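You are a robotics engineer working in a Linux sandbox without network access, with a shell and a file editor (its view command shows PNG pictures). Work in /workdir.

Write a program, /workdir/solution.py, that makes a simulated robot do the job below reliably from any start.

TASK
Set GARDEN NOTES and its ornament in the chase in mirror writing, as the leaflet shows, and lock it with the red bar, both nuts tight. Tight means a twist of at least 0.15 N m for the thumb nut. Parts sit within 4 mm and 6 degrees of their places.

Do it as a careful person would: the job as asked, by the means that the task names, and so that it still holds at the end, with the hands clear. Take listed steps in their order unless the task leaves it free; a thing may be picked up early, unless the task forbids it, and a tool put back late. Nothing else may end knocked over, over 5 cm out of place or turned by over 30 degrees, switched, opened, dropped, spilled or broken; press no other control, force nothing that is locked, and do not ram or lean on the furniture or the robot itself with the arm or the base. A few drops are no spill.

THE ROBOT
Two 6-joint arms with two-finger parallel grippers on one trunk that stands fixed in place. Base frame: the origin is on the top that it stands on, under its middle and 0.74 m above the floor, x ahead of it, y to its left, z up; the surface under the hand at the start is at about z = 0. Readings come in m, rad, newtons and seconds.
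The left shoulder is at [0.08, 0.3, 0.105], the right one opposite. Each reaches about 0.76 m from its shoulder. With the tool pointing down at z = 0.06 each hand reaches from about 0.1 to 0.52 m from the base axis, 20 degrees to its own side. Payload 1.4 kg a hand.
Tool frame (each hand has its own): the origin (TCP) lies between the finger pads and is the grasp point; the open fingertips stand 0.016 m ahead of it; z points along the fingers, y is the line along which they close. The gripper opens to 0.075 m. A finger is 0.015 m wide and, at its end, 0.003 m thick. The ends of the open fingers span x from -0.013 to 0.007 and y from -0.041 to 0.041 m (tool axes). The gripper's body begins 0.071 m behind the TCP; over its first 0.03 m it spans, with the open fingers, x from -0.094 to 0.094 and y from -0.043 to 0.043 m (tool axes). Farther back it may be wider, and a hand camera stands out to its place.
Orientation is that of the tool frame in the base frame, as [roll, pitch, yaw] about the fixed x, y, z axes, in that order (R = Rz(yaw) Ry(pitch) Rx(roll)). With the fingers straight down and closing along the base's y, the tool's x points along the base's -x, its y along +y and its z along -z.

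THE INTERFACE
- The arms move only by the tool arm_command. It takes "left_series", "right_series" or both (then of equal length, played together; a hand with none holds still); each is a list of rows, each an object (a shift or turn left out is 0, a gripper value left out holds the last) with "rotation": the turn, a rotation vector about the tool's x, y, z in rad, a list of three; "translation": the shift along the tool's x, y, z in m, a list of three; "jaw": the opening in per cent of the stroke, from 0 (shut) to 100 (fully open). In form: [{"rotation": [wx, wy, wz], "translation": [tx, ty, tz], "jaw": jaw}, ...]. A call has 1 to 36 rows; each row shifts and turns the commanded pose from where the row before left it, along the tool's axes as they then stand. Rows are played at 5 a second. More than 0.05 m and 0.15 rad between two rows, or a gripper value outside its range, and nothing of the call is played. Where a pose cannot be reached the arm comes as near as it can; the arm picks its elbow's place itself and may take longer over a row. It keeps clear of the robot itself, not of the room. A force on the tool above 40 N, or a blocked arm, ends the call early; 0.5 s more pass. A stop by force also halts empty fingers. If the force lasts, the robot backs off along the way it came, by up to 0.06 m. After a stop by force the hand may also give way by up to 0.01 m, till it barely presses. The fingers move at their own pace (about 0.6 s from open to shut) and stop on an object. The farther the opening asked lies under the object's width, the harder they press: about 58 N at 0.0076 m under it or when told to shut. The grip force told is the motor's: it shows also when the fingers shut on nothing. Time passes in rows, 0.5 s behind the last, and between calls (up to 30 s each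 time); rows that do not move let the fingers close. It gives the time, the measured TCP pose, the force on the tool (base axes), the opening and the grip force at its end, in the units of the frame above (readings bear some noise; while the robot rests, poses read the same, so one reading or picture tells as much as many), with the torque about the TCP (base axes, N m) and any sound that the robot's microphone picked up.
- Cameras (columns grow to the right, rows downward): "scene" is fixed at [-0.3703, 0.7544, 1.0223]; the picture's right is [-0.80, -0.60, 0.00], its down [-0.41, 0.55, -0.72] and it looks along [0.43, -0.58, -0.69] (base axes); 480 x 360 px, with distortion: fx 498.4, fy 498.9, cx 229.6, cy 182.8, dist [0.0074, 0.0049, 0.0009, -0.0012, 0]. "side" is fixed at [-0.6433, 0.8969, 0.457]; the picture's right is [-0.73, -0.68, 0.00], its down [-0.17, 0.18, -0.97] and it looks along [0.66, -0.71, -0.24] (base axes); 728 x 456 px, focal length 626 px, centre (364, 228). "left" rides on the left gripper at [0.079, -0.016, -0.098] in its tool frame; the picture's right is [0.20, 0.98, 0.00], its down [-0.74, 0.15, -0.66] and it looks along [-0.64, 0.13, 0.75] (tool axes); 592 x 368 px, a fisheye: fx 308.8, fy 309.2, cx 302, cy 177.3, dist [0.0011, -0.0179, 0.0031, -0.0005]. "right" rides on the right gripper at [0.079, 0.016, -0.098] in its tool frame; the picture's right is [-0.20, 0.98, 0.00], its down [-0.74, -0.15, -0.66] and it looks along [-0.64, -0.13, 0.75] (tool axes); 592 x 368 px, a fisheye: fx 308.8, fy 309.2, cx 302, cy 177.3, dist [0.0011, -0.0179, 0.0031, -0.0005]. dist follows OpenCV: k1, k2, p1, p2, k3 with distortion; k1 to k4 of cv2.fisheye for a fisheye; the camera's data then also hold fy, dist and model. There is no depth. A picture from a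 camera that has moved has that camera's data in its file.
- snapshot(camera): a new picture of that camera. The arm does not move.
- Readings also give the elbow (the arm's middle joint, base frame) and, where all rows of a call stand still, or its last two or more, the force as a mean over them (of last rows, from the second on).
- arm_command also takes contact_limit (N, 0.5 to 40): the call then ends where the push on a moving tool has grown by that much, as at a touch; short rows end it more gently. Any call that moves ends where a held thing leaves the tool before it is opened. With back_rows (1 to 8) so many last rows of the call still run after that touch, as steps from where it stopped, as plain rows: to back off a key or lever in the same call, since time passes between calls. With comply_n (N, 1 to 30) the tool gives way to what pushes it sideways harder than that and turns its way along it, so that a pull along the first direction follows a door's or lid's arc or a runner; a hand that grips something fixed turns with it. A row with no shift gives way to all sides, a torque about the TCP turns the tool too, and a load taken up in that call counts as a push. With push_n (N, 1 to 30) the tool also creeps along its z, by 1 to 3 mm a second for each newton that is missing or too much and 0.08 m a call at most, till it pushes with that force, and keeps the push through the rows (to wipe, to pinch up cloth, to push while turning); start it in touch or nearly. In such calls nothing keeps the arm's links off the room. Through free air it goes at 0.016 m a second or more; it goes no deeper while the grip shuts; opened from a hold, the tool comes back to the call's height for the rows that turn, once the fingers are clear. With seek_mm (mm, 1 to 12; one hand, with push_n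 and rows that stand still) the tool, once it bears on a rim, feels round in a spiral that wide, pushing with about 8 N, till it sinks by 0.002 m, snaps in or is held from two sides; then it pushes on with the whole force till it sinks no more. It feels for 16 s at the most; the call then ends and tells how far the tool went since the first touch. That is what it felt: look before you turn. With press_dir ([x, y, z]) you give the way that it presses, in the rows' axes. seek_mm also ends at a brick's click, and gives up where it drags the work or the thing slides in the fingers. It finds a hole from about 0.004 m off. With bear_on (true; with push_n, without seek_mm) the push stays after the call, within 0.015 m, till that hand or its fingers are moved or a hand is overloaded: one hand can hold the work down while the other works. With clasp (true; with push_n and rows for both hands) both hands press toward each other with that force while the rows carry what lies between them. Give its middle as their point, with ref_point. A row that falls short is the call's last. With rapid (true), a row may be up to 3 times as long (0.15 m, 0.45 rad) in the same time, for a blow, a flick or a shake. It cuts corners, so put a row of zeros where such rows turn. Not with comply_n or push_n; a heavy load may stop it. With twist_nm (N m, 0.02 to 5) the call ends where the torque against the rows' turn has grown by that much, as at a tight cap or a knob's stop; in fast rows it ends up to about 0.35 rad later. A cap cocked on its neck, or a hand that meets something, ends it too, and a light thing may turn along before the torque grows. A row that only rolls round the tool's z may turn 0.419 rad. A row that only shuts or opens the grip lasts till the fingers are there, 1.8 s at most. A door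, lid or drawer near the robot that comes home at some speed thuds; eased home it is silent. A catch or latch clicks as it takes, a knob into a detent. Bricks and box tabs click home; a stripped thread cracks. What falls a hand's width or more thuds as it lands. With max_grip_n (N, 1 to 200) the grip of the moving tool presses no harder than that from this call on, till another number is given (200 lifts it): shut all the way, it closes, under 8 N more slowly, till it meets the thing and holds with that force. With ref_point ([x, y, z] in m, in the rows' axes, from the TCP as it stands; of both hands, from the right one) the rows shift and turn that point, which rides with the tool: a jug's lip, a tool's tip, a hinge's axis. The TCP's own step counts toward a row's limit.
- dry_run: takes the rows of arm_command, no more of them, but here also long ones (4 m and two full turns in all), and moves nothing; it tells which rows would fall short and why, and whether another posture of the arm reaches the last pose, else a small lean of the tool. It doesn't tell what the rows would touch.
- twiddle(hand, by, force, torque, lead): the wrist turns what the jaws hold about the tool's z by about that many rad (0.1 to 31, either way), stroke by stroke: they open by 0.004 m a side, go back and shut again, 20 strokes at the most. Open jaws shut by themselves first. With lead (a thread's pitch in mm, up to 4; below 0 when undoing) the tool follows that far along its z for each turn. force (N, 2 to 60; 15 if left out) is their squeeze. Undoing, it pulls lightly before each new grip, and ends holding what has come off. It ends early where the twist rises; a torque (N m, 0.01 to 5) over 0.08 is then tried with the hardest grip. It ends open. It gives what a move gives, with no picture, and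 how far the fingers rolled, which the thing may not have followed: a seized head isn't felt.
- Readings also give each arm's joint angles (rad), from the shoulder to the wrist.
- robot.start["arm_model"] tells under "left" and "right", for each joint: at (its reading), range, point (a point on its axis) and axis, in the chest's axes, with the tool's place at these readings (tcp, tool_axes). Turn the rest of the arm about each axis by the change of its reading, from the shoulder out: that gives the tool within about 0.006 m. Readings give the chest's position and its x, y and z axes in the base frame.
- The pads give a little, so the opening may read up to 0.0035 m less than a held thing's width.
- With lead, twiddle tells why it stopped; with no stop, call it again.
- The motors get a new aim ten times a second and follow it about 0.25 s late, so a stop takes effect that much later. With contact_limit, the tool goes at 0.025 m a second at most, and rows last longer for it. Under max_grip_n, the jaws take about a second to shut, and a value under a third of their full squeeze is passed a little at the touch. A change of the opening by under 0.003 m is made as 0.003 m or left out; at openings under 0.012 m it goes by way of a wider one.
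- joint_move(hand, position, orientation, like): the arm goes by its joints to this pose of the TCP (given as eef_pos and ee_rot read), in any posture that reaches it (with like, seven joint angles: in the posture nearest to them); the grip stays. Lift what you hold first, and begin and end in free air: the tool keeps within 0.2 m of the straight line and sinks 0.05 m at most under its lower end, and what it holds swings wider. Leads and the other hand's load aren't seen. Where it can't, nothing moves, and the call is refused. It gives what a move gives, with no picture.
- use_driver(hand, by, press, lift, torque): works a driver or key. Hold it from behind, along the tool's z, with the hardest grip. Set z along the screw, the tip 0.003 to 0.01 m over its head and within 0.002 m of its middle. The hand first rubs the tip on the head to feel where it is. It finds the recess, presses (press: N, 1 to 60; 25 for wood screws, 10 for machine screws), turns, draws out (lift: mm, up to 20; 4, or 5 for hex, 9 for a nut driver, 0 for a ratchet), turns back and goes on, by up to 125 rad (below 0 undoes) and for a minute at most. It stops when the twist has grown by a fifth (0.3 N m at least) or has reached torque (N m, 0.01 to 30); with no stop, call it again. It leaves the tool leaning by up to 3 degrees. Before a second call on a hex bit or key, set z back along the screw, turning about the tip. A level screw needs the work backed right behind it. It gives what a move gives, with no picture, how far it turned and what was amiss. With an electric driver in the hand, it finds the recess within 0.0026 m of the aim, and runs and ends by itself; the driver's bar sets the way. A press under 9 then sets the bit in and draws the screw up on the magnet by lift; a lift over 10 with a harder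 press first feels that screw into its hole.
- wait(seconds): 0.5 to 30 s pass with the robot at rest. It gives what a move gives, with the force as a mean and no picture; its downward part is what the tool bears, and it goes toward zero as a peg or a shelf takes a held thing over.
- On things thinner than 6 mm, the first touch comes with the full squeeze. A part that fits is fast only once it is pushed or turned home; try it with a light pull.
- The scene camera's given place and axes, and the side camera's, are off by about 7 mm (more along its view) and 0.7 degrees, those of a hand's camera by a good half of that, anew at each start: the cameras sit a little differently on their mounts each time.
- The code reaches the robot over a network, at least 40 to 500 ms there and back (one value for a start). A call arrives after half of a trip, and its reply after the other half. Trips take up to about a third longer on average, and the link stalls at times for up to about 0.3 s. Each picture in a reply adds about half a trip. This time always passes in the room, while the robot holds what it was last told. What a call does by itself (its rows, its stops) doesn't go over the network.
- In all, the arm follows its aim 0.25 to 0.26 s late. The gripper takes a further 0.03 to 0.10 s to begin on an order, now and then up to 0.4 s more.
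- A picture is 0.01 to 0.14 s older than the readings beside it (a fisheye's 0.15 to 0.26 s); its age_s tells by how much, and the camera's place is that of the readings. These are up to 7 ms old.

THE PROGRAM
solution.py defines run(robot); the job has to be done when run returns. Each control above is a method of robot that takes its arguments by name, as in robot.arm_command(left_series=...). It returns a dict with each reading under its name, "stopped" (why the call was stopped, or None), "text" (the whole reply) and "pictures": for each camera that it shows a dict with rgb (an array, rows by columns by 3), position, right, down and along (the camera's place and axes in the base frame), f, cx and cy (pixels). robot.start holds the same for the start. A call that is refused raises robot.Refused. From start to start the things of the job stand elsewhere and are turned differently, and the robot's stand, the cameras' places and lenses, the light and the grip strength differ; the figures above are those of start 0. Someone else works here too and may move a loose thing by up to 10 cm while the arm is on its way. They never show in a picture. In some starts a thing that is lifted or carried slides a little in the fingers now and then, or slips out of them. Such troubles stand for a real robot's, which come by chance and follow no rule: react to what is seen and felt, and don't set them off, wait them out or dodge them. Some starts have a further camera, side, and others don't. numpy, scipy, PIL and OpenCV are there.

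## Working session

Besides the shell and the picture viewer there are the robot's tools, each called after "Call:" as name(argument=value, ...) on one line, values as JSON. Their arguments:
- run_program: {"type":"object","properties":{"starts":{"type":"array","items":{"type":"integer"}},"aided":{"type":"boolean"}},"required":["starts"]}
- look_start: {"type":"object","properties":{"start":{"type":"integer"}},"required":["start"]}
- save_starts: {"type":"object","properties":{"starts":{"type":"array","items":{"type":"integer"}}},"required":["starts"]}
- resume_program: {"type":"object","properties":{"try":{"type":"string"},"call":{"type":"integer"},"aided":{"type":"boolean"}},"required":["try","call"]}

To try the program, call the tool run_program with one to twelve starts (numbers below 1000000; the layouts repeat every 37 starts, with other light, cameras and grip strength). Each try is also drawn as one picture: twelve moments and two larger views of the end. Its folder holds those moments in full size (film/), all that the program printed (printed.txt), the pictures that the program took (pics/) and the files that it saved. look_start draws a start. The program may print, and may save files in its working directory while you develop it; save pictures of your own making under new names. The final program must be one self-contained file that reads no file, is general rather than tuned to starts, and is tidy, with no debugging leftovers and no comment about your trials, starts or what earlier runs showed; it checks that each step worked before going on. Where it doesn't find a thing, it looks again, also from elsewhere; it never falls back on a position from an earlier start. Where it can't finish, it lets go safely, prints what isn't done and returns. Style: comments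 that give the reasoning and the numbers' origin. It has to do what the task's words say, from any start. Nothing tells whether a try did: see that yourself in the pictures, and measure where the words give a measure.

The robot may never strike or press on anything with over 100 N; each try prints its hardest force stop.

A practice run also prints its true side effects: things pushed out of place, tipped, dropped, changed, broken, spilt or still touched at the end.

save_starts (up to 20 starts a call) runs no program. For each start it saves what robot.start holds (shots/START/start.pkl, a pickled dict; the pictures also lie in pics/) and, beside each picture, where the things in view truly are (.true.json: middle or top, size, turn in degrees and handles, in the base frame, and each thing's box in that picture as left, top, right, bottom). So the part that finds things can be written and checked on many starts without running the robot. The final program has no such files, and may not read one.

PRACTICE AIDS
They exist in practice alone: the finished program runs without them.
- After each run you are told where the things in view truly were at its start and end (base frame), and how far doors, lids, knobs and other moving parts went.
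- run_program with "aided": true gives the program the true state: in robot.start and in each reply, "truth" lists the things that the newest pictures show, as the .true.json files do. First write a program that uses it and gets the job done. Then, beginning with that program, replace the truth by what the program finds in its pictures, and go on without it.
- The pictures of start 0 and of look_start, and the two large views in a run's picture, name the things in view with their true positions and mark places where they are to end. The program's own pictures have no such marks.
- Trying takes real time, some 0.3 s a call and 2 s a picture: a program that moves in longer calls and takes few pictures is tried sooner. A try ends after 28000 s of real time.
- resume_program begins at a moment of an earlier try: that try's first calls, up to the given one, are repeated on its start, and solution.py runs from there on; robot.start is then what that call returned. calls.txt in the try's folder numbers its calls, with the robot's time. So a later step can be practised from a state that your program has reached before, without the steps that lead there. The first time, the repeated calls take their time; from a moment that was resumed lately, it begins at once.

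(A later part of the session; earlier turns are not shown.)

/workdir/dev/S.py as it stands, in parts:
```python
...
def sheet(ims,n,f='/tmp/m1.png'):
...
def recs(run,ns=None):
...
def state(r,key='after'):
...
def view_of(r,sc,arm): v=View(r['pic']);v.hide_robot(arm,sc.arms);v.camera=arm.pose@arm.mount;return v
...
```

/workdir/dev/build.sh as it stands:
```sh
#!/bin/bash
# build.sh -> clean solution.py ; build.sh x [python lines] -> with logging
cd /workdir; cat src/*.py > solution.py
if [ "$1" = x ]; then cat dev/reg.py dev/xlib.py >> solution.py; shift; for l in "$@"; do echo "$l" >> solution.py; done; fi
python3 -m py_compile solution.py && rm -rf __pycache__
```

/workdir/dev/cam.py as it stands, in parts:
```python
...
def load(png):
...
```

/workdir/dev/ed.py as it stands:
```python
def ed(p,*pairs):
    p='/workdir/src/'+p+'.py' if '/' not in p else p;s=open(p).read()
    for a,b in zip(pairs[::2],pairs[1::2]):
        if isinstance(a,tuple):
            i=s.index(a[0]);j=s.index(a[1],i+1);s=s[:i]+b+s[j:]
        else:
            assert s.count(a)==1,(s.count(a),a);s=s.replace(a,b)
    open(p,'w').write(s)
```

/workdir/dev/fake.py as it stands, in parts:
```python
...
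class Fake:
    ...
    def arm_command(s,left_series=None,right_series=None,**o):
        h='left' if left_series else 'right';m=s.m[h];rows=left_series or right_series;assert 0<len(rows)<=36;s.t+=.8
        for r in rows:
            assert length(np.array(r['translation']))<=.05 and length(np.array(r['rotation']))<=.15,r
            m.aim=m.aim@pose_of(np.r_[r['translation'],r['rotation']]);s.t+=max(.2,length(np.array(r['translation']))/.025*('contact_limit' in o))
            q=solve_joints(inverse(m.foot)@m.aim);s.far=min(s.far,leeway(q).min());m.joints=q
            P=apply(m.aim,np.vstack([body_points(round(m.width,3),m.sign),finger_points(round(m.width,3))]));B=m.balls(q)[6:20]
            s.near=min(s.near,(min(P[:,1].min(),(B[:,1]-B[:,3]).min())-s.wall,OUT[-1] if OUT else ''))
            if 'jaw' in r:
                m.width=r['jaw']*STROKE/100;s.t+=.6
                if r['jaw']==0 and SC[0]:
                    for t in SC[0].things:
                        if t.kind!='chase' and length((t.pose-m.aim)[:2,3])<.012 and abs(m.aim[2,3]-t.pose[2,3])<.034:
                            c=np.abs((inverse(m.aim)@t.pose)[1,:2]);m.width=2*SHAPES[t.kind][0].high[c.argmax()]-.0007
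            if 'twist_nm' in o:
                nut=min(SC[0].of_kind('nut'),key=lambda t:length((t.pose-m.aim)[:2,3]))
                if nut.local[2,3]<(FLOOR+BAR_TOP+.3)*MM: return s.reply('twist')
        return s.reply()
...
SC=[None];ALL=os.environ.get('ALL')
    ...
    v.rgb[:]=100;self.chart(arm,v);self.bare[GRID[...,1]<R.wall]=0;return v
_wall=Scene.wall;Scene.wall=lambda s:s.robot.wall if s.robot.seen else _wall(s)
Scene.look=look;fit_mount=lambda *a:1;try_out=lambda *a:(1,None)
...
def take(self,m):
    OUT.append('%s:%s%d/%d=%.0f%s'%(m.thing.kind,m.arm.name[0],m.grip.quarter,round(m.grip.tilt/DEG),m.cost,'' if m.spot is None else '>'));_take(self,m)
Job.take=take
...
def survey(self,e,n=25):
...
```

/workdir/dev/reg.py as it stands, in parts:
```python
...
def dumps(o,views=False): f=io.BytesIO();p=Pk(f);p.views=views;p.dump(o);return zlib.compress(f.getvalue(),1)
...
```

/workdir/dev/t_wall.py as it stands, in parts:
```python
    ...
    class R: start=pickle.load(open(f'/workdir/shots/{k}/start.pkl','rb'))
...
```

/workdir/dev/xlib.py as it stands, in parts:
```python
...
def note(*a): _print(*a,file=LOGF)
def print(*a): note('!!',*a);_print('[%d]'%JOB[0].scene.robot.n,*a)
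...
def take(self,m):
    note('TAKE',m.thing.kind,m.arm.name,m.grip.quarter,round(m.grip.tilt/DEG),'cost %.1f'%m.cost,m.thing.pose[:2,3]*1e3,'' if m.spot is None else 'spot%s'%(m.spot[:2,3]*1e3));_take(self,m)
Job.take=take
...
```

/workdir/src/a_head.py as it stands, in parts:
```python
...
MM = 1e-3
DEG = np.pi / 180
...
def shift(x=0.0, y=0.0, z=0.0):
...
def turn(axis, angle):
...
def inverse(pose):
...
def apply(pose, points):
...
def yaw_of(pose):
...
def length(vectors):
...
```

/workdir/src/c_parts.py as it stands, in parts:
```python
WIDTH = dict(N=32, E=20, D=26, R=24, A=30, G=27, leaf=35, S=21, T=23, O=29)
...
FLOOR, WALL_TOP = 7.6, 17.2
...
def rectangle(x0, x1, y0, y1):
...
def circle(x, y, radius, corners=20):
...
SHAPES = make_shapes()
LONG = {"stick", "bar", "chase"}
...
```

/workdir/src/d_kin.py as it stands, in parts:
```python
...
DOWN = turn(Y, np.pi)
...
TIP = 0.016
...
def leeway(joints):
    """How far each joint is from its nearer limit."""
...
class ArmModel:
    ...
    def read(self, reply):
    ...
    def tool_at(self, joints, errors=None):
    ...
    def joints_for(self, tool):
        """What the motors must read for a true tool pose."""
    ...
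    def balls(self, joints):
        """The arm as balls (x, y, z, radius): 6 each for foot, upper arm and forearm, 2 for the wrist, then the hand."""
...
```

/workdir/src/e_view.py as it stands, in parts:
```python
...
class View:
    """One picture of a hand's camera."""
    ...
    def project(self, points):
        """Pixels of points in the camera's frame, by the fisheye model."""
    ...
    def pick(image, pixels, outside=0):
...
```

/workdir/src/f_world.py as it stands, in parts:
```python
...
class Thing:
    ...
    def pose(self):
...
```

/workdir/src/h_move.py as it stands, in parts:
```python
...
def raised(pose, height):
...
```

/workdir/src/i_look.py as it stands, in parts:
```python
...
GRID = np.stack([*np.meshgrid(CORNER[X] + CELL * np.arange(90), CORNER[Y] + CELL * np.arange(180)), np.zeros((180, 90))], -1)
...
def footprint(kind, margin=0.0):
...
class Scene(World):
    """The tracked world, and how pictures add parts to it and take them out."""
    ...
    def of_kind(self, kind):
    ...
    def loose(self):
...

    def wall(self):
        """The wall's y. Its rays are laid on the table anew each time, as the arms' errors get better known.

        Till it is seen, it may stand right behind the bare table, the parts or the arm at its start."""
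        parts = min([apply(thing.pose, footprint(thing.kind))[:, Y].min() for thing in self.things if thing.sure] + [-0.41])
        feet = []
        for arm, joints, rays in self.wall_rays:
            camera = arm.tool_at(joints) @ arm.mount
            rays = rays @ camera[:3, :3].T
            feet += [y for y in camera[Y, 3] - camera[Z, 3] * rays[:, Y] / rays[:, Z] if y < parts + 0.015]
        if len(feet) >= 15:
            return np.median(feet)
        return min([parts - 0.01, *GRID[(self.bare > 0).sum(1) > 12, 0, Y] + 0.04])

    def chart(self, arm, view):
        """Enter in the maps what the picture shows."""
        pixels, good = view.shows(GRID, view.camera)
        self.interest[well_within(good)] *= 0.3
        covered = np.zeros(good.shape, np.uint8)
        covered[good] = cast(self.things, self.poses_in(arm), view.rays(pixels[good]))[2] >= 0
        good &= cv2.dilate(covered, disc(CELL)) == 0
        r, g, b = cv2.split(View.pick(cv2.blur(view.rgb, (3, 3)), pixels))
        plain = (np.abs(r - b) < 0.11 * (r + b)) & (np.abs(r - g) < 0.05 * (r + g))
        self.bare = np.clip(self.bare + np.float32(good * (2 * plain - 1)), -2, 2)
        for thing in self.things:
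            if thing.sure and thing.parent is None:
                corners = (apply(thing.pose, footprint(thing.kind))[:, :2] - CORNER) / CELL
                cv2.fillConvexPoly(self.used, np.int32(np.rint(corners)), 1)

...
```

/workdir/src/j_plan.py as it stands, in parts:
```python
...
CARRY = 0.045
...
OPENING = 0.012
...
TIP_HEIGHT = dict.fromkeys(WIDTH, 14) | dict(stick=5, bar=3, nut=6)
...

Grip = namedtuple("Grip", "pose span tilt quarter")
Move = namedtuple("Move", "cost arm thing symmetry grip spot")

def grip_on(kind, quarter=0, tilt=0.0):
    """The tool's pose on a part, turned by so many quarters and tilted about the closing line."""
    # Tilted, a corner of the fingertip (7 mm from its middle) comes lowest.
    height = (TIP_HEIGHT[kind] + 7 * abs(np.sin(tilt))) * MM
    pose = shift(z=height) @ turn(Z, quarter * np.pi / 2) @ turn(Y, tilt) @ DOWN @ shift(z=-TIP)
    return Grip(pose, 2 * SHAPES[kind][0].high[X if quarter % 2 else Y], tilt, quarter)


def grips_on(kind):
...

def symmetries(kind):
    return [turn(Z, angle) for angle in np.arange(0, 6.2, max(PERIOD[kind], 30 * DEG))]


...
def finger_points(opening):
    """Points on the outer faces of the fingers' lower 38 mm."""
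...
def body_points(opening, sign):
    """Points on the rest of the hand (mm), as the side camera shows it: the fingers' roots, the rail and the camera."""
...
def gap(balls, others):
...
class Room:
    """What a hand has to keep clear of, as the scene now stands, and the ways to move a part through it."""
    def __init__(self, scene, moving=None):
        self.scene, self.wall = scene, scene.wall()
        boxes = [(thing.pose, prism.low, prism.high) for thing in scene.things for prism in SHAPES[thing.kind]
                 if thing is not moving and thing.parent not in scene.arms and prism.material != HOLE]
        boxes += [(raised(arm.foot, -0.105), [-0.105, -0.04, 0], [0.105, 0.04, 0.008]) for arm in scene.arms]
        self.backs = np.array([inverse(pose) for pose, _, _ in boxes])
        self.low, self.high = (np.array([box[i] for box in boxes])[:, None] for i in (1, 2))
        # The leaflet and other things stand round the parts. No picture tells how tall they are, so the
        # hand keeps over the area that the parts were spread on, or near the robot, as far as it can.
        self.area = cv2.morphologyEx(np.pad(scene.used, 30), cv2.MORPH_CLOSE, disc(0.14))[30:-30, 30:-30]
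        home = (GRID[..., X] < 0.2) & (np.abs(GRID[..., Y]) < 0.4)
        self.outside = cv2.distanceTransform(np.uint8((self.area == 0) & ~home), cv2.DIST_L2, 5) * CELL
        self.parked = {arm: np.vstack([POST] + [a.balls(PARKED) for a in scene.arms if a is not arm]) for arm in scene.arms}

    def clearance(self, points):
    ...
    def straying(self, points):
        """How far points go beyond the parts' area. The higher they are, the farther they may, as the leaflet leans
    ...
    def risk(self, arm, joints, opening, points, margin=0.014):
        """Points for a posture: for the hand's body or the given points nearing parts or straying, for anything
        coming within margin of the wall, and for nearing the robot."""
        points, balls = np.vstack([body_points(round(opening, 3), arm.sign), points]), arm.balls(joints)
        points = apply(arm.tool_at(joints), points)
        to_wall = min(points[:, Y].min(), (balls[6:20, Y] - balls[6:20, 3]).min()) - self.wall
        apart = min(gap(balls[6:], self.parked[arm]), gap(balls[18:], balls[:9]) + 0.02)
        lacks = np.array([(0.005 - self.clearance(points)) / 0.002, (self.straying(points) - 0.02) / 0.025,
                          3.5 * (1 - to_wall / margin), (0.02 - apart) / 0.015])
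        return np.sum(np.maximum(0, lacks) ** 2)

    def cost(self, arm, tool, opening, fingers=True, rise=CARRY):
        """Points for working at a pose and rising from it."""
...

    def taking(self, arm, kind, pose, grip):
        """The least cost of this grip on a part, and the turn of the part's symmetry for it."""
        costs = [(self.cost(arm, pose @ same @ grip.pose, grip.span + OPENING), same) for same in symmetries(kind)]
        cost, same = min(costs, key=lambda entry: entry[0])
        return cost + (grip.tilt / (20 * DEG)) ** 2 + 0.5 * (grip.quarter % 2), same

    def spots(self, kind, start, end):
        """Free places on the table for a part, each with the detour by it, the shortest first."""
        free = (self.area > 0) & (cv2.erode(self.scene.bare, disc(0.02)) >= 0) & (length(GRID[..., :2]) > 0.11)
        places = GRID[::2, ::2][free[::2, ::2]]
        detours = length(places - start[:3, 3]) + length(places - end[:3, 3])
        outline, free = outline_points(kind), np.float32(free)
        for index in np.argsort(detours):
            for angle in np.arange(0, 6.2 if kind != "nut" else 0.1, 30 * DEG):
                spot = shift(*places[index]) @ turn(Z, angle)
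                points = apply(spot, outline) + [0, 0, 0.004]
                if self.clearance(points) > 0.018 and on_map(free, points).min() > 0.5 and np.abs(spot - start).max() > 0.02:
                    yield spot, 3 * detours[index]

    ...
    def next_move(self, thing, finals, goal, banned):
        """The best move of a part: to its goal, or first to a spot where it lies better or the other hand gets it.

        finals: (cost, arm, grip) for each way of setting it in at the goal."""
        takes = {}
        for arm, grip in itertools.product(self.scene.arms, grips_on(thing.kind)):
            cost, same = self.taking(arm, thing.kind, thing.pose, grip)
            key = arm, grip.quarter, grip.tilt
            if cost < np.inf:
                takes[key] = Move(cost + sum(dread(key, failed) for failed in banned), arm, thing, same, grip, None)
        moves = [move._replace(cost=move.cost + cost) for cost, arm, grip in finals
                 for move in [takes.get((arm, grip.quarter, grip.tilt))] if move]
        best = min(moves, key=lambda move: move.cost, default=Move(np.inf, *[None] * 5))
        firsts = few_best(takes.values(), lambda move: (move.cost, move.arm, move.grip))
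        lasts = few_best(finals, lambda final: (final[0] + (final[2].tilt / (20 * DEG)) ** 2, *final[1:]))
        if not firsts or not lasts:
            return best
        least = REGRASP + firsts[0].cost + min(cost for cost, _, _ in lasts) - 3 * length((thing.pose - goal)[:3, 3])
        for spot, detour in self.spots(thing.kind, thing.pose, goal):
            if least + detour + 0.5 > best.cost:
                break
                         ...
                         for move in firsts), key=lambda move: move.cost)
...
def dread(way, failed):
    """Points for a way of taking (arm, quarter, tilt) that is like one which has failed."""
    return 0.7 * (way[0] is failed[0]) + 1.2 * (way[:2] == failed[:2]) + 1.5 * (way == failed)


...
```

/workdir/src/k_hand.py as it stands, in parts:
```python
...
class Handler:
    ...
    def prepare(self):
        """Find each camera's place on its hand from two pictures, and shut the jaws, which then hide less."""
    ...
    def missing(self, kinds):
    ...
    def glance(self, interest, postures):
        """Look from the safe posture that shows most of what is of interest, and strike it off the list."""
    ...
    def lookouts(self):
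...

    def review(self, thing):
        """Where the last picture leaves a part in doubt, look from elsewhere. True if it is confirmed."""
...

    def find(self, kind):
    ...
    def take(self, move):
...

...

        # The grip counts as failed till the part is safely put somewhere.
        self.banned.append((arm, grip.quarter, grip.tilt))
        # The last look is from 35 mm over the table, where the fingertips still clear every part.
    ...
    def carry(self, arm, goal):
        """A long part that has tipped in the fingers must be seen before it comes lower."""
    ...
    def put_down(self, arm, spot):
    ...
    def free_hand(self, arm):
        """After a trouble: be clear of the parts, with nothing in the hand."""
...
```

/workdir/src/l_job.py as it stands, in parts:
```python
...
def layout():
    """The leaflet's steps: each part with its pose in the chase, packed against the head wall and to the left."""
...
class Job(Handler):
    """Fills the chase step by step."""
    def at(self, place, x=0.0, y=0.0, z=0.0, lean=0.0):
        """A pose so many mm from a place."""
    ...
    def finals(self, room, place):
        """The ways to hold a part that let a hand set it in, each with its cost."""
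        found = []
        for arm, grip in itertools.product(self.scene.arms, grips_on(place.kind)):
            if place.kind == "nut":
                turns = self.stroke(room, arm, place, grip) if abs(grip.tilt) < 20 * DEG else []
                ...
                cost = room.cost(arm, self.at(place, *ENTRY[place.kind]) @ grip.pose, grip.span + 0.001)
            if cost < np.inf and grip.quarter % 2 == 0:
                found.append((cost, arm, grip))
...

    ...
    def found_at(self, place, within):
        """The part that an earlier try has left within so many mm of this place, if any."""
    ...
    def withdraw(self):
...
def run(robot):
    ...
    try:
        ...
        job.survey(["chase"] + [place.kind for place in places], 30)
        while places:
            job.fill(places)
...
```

```bash
cd /workdir; cat > dev/why.py <<'E'
# why.py layout kind [mincost]: cost terms of the cheapest takes when a move is dear
import sys;A=sys.argv[1:];sys.argv=['x']
exec(open('/workdir/dev/fake.py').read())
def terms(room,arm,tool,op):
    j=arm.joints_for(tool);P=apply(tool,np.vstack([body_points(round(op,3),arm.sign),finger_points(round(op,3))]));B=arm.balls(j)
    return 'lee %.2f@%d elbow %.2f clear %.0f stray %.0f wall %.0f/%.0f apart %.0f/%.0f'%(leeway(j).min(),leeway(j).argmin(),j[2],room.clearance(P)*1e3,room.straying(P)*1e3,(P[:,1].min()-room.wall)*1e3,((B[6:20,1]-B[6:20,3]).min()-room.wall)*1e3,gap(B[6:],room.parked[arm])*1e3,gap(B[18:],B[:9])*1e3+20)
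_nm=Room.next_move
def nm(self,thing,finals,goal,banned):
    m=_nm(self,thing,finals,goal,banned)
    if thing.kind==A[1] and m.cost>float(A[2]) and len(self.scene.of_kind(A[1]))-sum(t.kind==A[1] for t in self.scene.fixed)<=int((A+[1])[3]):
        print(thing.kind,thing.pose[:2,3]*1e3,yaw_of(thing.pose)/DEG,'move',m.cost,'finals',sorted((round(c,1),a.name,g.quarter,round(g.tilt/DEG)) for c,a,g in finals)[:4],'chase',self.scene.of_kind('chase')[0].pose[:2,3]*1e3)
        L=[(self.cost(arm,thing.pose@s@g.pose,g.span+OPENING),-leeway(arm.joints_for(thing.pose@s@g.pose)).min(),arm.name,g.quarter,round(g.tilt/DEG),terms(self,arm,thing.pose@s@g.pose,g.span+OPENING)) for arm in self.scene.arms for g in grips_on(thing.kind) for s in symmetries(thing.kind)]
        for l in sorted(L)[:5]: print('  %.1f'%l[0],*l[2:])
        print([(t.kind,(t.pose[:2,3]*1e3).round()) for t in self.scene.things if length((t.pose-thing.pose)[:2,3])<.12 and t is not thing]);sys.exit()
    return m
Room.next_move=nm;OUT=[];run(Fake(int(A[0])))
E
(python3 dev/why.py 16 stick 20; python3 dev/why.py 18 stick 15 ) > /tmp/f1.txt 2>&1 & (python3 dev/why.py 26 O 20; python3 dev/why.py 35 O 10) > /tmp/f2.txt 2>&1; wait; cat /tmp/f1.txt /tmp/f2.txt | sed 's/np.float64//g; s/array//g'; python3 dev/rect.py 16 18 26 35
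```

```text
stick [ 435. -707.] 20.0 move 253.86694985757063 finals [((2.4), 'right', 0, -32), ((2.4), 'right', 0, -24), ((2.4), 'right', 0, -16), ((2.4), 'right', 0, -8)] chase [ 375. -438.]
  245.2 right 0 36 lee 0.27@2 elbow 0.77 clear 70 stray 69 wall 3/-48 apart 226/335
  245.2 right 2 36 lee 0.27@2 elbow 0.77 clear 70 stray 69 wall 3/-48 apart 226/335
  269.6 right 0 40 lee 0.31@2 elbow 0.81 clear 68 stray 73 wall 2/-51 apart 226/335
  269.6 right 2 40 lee 0.31@2 elbow 0.81 clear 68 stray 73 wall 2/-51 apart 226/335
  inf right 0 32 lee 0.22@2 elbow 0.72 clear 72 stray 64 wall 4/-44 apart 225/335
[]
stick [ 135. -265.] -92.0 move 18.73278066798885 finals [((2.4), 'right', 0, -32), ((2.4), 'right', 0, -24), ((2.4), 'right', 0, -16), ((2.4), 'right', 0, -8)] chase [373. -46.]
  12.5 right 0 16 lee 0.44@3 elbow 2.58 clear -1 stray 0 wall 110/36 apart 130/-3
  12.5 right 2 16 lee 0.44@3 elbow 2.58 clear -1 stray 0 wall 110/36 apart 130/-3
  12.6 right 0 40 lee 0.36@3 elbow 2.42 clear -1 stray 0 wall 170/114 apart 85/-7
  12.6 right 2 40 lee 0.36@3 elbow 2.42 clear -1 stray 0 wall 170/114 apart 85/-7
  13.4 right 0 36 lee 0.38@3 elbow 2.45 clear -1 stray 0 wall 160/114 apart 89/-9
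[('nut', ([ 200., -306.]))]
O [ 530. -467.] -154.0 move 68.13350311685397 finals [((0.0), 'right', 0, 24), ((0.0), 'right', 0, 32), ((0.0), 'right', 0, 36), ((0.0), 'right', 0, 40)] chase [ 395. -173.]
  61.6 right 1 -32 lee 0.78@3 elbow 1.34 clear 51 stray 35 wall -17/33 apart 215/292
  61.6 right 3 -32 lee 0.78@3 elbow 1.34 clear 51 stray 35 wall -17/33 apart 215/292
  124.5 right 0 -16 lee 0.37@3 elbow 0.89 clear 91 stray 49 wall -26/-30 apart 217/257
  124.5 right 2 -16 lee 0.37@3 elbow 0.89 clear 91 stray 49 wall -26/-30 apart 217/257
  128.1 right 1 -24 lee 0.59@3 elbow 1.14 clear 57 stray 28 wall -31/8 apart 216/286
[]
O [ 122. -377.] 171.0 move 12.431180811599274 finals [((0.3), 'right', 0, 8), ((0.4), 'left', 0, -32), ((0.4), 'right', 0, -32), ((0.4), 'right', 0, -24)] chase [265. -99.]
  7.0 right 1 -24 lee 0.36@2 elbow 2.69 clear 21 stray 9 wall 16/36 apart 129/-17
  7.0 right 3 -24 lee 0.36@2 elbow 2.69 clear 21 stray 9 wall 16/36 apart 129/-17
  8.4 right 1 -32 lee 0.28@3 elbow 2.71 clear 20 stray 0 wall 33/78 apart 188/-20
  8.4 right 3 -32 lee 0.28@3 elbow 2.71 clear 20 stray 0 wall 33/78 apart 188/-20
  10.6 right 1 24 lee 0.29@2 elbow 2.76 clear 12 stray 0 wall 22/33 apart 202/-24
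[('N', ([ 189., -329.]))]
```

View /tmp/m1.png

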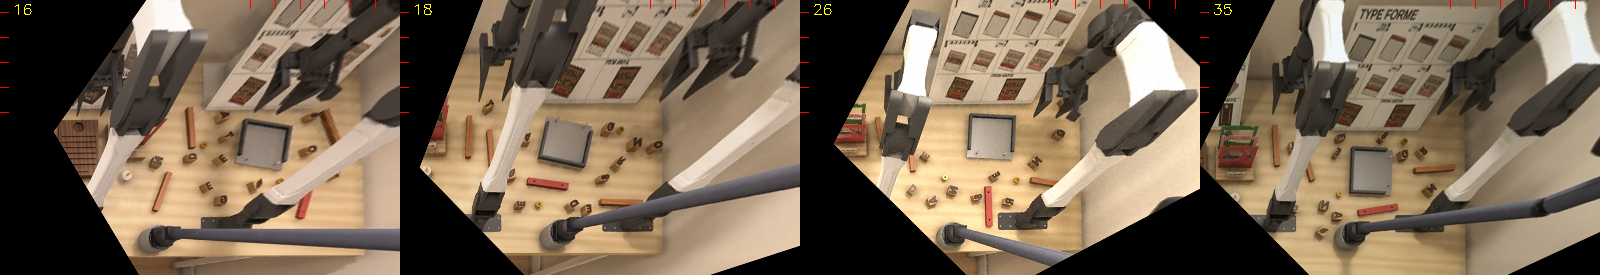

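```bash
cd /workdir; cat > /tmp/t2.py <<'E'
exec(open('/workdir/dev/S.py').read())
ims=[]
c=.002
for run,n in(('021_start37',27),('021_start37',34),('021_start78',27)):
  for r in recs(run,[n]):
    sc,a=state(r);v=view_of(r,sc,a);y0=a.foot[1,3]
    x,y=np.meshgrid(np.arange(.25,-.15,-c/2),np.arange(y0+.2,y0-.2,-c/2),indexing='ij')
    im=View.pick(r['pic']['rgb'],v.project(apply(inverse(v.camera),np.stack([x,y,0*x+.008],-1)))).copy()
    cv2.rectangle(im,(200-100,190-37),(200+100,190+37),(0,255,0));cv2.circle(im,(200,190),3,(255,0,0));ims.append(im)
sheet(ims,3)
E
python3 /tmp/t2.py
```

```text
(no output)
```

View /tmp/m1.png

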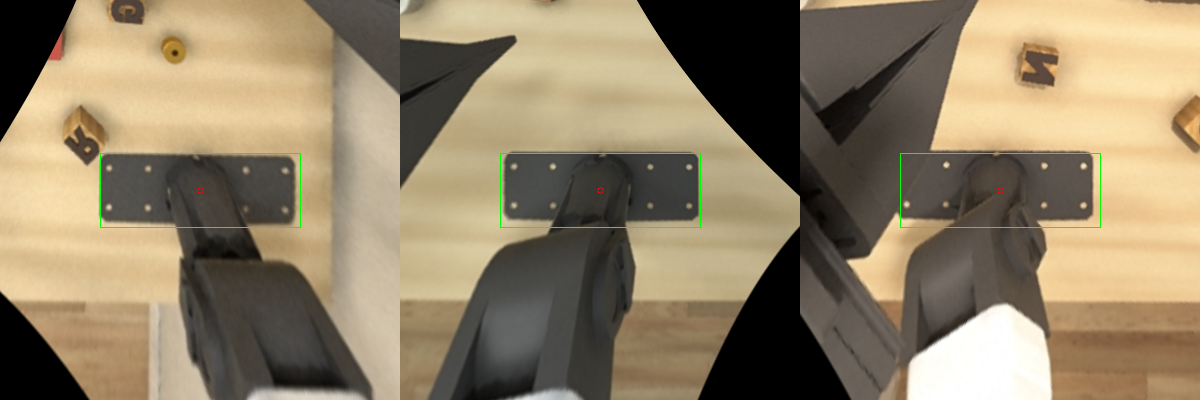

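```bash
cd /workdir; cat > /tmp/e6.py <<'E'
exec(open('/workdir/dev/ed.py').read())
ed('j_plan',
'[-0.105, -0.04, 0], [0.105, 0.04, 0.008]','[-0.04, -0.1, 0], [0.04, 0.1, 0.008]',
'"pose span tilt quarter")','"pose span quarter tilt slide")',
('def grip_on(','def symmetries'),
'''def grip_on(kind, quarter, tilt, slide):
    """The tool's pose on a part: turned by so many quarters, tilted about the closing line, slid off the middle."""
    # Tilted, a corner of the fingertip (7 mm from its middle) comes lowest.
    height = (TIP_HEIGHT[kind] + 7 * abs(np.sin(tilt))) * MM
    pose = turn(Z, quarter * np.pi / 2) @ shift(slide, 0, height) @ turn(Y, tilt) @ DOWN @ shift(z=-TIP)
    return Grip(pose, 2 * SHAPES[kind][0].high[X if quarter % 2 else Y], quarter, tilt, slide)


@functools.cache
def grips_on(kind):
    quarters = range(4) if kind in WIDTH else [0] if kind == "nut" else [0, 2]
    return [grip_on(kind, quarter, tilt * DEG, slide) for quarter in quarters for tilt in (*range(-32, 33, 8), 36, 40)
            for slide in ((0, -0.05, 0.05) if kind in LONG else [0])]


def awkwardness(grip):
    return (grip.tilt / (20 * DEG)) ** 2 + 0.5 * (grip.quarter % 2) + 2 * bool(grip.slide)


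''',
('    def taking(','    def spots('),
'''    def taking(self, arm, kind, pose, grip):
        """The least cost of this grip on a part, and the part's turn that goes with it: one of its symmetries, and
        at a pinch a lean to the side, into which the jaws will rock it."""
        best, tips = (np.inf, None), shift(z=TIP_HEIGHT[kind] * MM)
        for lean, same in itertools.product((0, -13 * DEG, 13 * DEG), symmetries(kind)):
            if best[0] > 5 * bool(lean):
                same = same @ raised(tips, abs(lean) * grip.span / 4) @ turn(grip.quarter % 2, lean) @ inverse(tips)
                cost = 5 * bool(lean) + self.cost(arm, pose @ same @ grip.pose, grip.span + OPENING)
                best = min(best, (cost, same), key=lambda entry: entry[0])
        return best[0] + awkwardness(grip), best[1]

''',
'            key = arm, grip.quarter, grip.tilt\n','            key = arm, *grip[2:]\n',
'takes.get((arm, grip.quarter, grip.tilt))','takes.get((arm, *grip[2:]))',
'(final[0] + (final[2].tilt / (20 * DEG)) ** 2, *final[1:])','(final[0] + awkwardness(final[2]), *final[1:])',
'(arm, quarter, tilt) that','(arm, quarter, tilt, slide) that')
ed('k_hand','self.banned.append((arm, grip.quarter, grip.tilt))','self.banned.append((arm, *grip[2:]))',
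'''    def review(self''','''    def sound_wall(self):
        """Look along the right edge of what is known, till the wall is seen or too far off to matter."""
        grid, postures = GRID[::2, ::2], self.lookouts()
        for _ in range(5):
            if not self.scene.wall_feet() and self.scene.wall() > self.scene.rightmost() - 0.15:
                beyond = (np.abs(grid[..., Y] - self.scene.wall() + 0.08) < 0.06) & (np.abs(grid[..., X] - 0.28) < 0.2)
                self.glance(np.array([beyond, 0 * beyond], float), postures)

    def review(self''')
ed('i_look',
('    def wall(self):','    def chart('),
'''    def rightmost(self):
        """The least y of the parts, and of the room that the right arm has at its start."""
        return min([apply(thing.pose, footprint(thing.kind))[:, Y].min() for thing in self.things if thing.sure] + [-0.41])

    def wall_feet(self):
        """The y of points on the wall's foot. Its rays are laid on the table anew, as the arms' errors get better known."""
        feet, limit = [], self.rightmost() + 0.015
        for arm, joints, rays in self.wall_rays:
            camera = arm.tool_at(joints) @ arm.mount
            rays = rays @ camera[:3, :3].T
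            feet += [y for y in camera[Y, 3] - camera[Z, 3] * rays[:, Y] / rays[:, Z] if y < limit]
        return feet if len(feet) >= 15 else []

    def wall(self):
        """The wall's y. Till it is seen, it may stand right behind the parts or the bare table."""
        return np.median(self.wall_feet() or min([self.rightmost() - 0.01, *GRID[(self.bare > 0).sum(1) > 12, 0, Y] + 0.04]))

''')
ed('l_job',
'''        for arm, grip in itertools.product(self.scene.arms, grips_on(place.kind)):
            if place''','''        grips = [grip for grip in grips_on(place.kind) if grip.quarter % 2 == 0 and not grip.slide]
        for arm, grip in itertools.product(self.scene.arms, grips):
            if place''',
'if cost < np.inf and grip.quarter % 2 == 0:','if cost < np.inf:',
'''        while places:''','''        job.sound_wall()
        while places:''')
ed('/workdir/dev/fake.py',"_wall=Scene.wall;Scene.wall=lambda s:s.robot.wall if s.robot.seen else _wall(s)","Scene.wall_feet=lambda s:[s.robot.wall]*int(s.robot.seen)",
"'%s:%s%d/%d=%.0f%s'%(m.thing.kind,m.arm.name[0],m.grip.quarter,round(m.grip.tilt/DEG),","'%s:%s%d/%d%s=%.0f%s'%(m.thing.kind,m.arm.name[0],m.grip.quarter,round(m.grip.tilt/DEG),'s'*bool(m.grip.slide)+'L'*int(m.symmetry[2,2]<.99),",
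"length((t.pose-m.aim)[:2,3])<.012","length((t.pose-m.aim)[:2,3])<(.065 if t.kind in LONG and t not in SC[0].fixed and t.parent is None else .016)")
ed('/workdir/dev/xlib.py',"round(m.grip.tilt/DEG),'cost","round(m.grip.tilt/DEG),'s'*bool(m.grip.slide)+'L'*int(m.symmetry[2,2]<.99),'cost")
E
python3 /tmp/e6.py; (python3 dev/fake.py 16 18 0 33 > /tmp/f1.txt 2>&1 &  python3 dev/fake.py 26 35 31 10 > /tmp/f2.txt 2>&1; wait); cat /tmp/f1.txt /tmp/f2.txt | grep -v "^The forme" | uniq | cut -c1-200
```

```text
16 t1356 looks93 cpu21 lim-0.00 wall51@N:r0/-8=1 | survey22 stick:r2/8L=8 (230) (240) regrasps 0
18 t1393 looks89 cpu16 lim-0.00 wall16@E:r2/0=4> | survey11 O:r0/-16L=6 stick:r0/16=9> (220) nut:r0/-16=9 (140) regrasps 2
0 t1439 looks92 cpu28 lim-0.00 wall5@R:r0/8=4> | survey13 N:r0/36=7 (240) (240) regrasps 5
33 t1576 looks104 cpu32 lim-0.00 wall8@S:r3/8=5> | survey22 nut:l0/-16=10 (110) (230) regrasps 4
26 t1430 looks92 cpu22 lim-0.00 wall14@O:r2/-16=6 | survey13 stick:l2/0=6> leaf:l2/-24=6> O:r2/-16=6 stick:l0/-32=6 (240) (240) regrasps 4
35 t1347 looks86 cpu20 lim-0.00 wall31@stick:r0/0=1 | survey14 (250) (240) regrasps 1
N: the jaws missed the N
31 t1347 looks88 cpu19 lim-0.00 wall7@stick:r2/8=4 | survey13 leaf:l3/-32=8> (240) (240) regrasps 2
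10 t1442 looks94 cpu22 lim0.00 wall15@O:r2/36=8> | survey14 O:r2/36=8> N:l3/-24=7> (240) (230) regrasps 5
```

```bash
cd /workdir; cat > /tmp/e7.py <<'E'
exec(open('/workdir/dev/ed.py').read())
ed('j_plan',
'gap(balls[18:], balls[:9]) + 0.02)','gap(np.c_[points, 0 * points[:, X]], balls[:12]) + 0.005)')
E
python3 /tmp/e7.py; cat > dev/hard.py <<'E'
def run(robot):
    job,places=Job(robot),layout();R=job.scene.robot
    try:
        job.prepare();job.survey(["chase"]+[p.kind for p in places],30);job.sound_wall();sc=job.scene
        open('ck00.pkl','wb').write(dumps((job,R.n),True))
        print('survey t %.0f things %d unsure %s missing %s wall %.0f'%(R.t,len(sc.things),[t.kind for t in sc.things if not t.sure],job.missing(["chase"]+[p.kind for p in places]),sc.wall()*1e3))
        L=[]
        for t in sc.loose():
            if t.sure:
                room=Room(sc,t);L.append((min(room.taking(a,t.kind,t.pose,g)[0] for a in sc.arms for g in grips_on(t.kind)),t))
        L.sort(key=lambda e:-e[0]);note('HARD',[(t.kind,round(c,1)) for c,t in L[:5]])
        for c,t in L[:2]:
            if c<2.5 or c>30 or t.pose[1,3]>.42: continue
            place=[p for p in places if p.kind==t.kind][0];job.banned.clear()
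            for k in range(3):
                try:
                    for a in sc.arms: job.free_hand(a)
                    t=min(job.find(place.kind),key=lambda u:length((u.pose-t.pose)[:2,3]))
                    m=Room(sc,t).next_move(t,job.finals(Room(sc),place),job.at(place),job.banned)
                    if m.cost>35: print('too dear',t.kind,m.cost);break
                    job.take(m)
                    if m.spot is None:
                        job.carry(m.arm,job.at(place,0,0,CARRY/MM-FLOOR));job.free_hand(m.arm)
                    else: job.put_down(m.arm,m.spot)
                    break
                except Trouble as e: print(t.kind,e)
    except Trouble as e: print('Stopped',e)
    except Cap: print('cap')
    job.withdraw();note('END t %.0f real %.0f'%(R.t,time.time()-T0))
E
(python3 dev/fake.py 18 0 > /tmp/f1.txt 2>&1 &  python3 dev/fake.py 35 12 > /tmp/f2.txt 2>&1; wait); cat /tmp/f1.txt /tmp/f2.txt | grep -v "^The forme" | uniq | cut -c1-200; dev/build.sh x "$(cat dev/hard.py)" 'CAP=1800'
```

```text
18 t1394 looks89 cpu18 lim-0.00 wall16@E:r2/0=4> | survey11 O:r0/-16L=6 stick:r0/16=9> (220) nut:r0/-16=9 (140) regrasps 2
0 t1440 looks92 cpu30 lim-0.00 wall5@R:r0/8=4> | survey13 N:r0/36=7 (240) (240) regrasps 5
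35 t1345 looks86 cpu22 lim-0.00 wall31@stick:r0/0=1 | survey14 (250) (240) regrasps 1
12 t1464 looks97 cpu27 lim-0.00 wall11@R:r2/-8=5> | survey16 (220) (230) regrasps 5
```

```bash
cd /workdir; cat > /tmp/t3.py <<'E'
import sys;sys.argv=['x']
exec(open('/workdir/dev/fake.py').read())
OUT=[];R=Fake(18);job=Job(R);job.prepare();job.survey(["chase"]+[p.kind for p in layout()],30)
sc=job.scene;t=min(sc.of_kind('stick'),key=lambda t:t.pose[0,3]);room=Room(sc,t);arm=sc.arms[0];print(t.pose[:2,3]*1e3,room.wall)
L=[]
for g in grips_on('stick'):
    c,same=room.taking(arm,'stick',t.pose,g)
    if c<np.inf:
        tool=t.pose@same@g.pose;j=arm.joints_for(tool);b=apply(tool,body_points(.033,1));B=arm.balls(j)
        L.append((round(c,1),g.quarter,round(g.tilt/DEG),g.slide,same[2,2].round(2),(j/DEG).round(),'gap %.0f'%(gap(np.c_[b,0*b[:,0]],B[:12])*1e3),(tool[:3,3]*1e3).round(),(b.min(0)*1e3).round()))
for l in sorted(L,key=lambda l:l[0])[:10:2]: print(*l)
E
python3 /tmp/t3.py; python3 -c "
import json;print([(t['name'],t['centre'],t['yaw']) for t in json.load(open('/workdir/shots/18/pics/000_scene.true.json'))['things'] if 'stick' in t['name']])"
```

```text
[ 135. -265.] -0.44600000000000006
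3.6 0 16 0 1.0 [ 58. -17. 148.  63.   8. -29.] gap -10 [ 135. -261.   22.] [  92. -336.   49.]
3.6 2 16 0 1.0 [ 58. -17. 148.  63.   8. -29.] gap -10 [ 135. -261.   22.] [  92. -336.   49.]
4.7 0 8 0.05 1.0 [ 63. -15. 143.  58.   3. -25.] gap -9 [ 137. -213.   22.] [  94. -304.   57.]
5.0 0 16 0.05 1.0 [ 66.  -5. 139.  61.   6. -21.] gap -8 [ 137. -211.   22.] [  94. -286.   49.]
5.8 0 32 0 1.0 [ 65.   3. 142.  65.  12. -20.] gap -12 [ 135. -257.   22.] [  93. -297.   28.]
[('spacing stick', [0.341, 0.245, 0.007], 5.0), ('spacing stick', [0.395, 0.332, 0.007], -2.0), ('spacing stick', [0.135, -0.265, 0.007], -92.0)]
```

```bash
cd /workdir; cat > /tmp/e7.py <<'E'
exec(open('/workdir/dev/ed.py').read())
ed('j_plan',
('        apart = min(gap','        return np.sum(np.max'),
'''        to_self = gap(np.c_[points, 0 * points[:, X]], balls[:12])
        lacks = np.array([(0.005 - self.clearance(points)) / 0.002, (self.straying(points) - 0.02) / 0.025,
                          3.5 * (1 - to_wall / margin), (0.01 - to_self) / 0.005,
                          (0.02 - gap(balls[6:], self.parked[arm])) / 0.015])
''')
E
python3 /tmp/e7.py; python3 /tmp/t3.py; dev/build.sh x "$(cat dev/hard.py)" 'CAP=1800'; python3 -c "print([111+k for k in (0,10,31,9,18,35,16,26,22,33,14,1)])"
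```

```text
[ 135. -265.] -0.44600000000000006
6.4 0 24 0 0.97 [ 53.  -1. 141.  67.   4. -37.] gap 11 [ 139. -259.   23.] [ 106. -318.   31.]
7.2 0 8 0.05 0.97 [ 52.  -7. 139.  62.  -6. -37.] gap 16 [ 141. -213.   23.] [ 113. -305.   49.]
7.3 0 0 0.05 0.97 [ 47. -14. 142.  60. -10. -42.] gap 7 [ 140. -215.   22.] [ 113. -321.   56.]
7.6 0 16 0.05 0.97 [ 56.   1. 135.  65.  -2. -34.] gap 15 [ 141. -211.   23.] [ 111. -287.   40.]
7.6 2 16 0.05 0.97 [ 56.   1. 135.  65.  -2. -34.] gap 15 [ 141. -211.   23.] [ 111. -287.   40.]
[111, 121, 142, 120, 129, 146, 127, 137, 133, 144, 125, 112]
```

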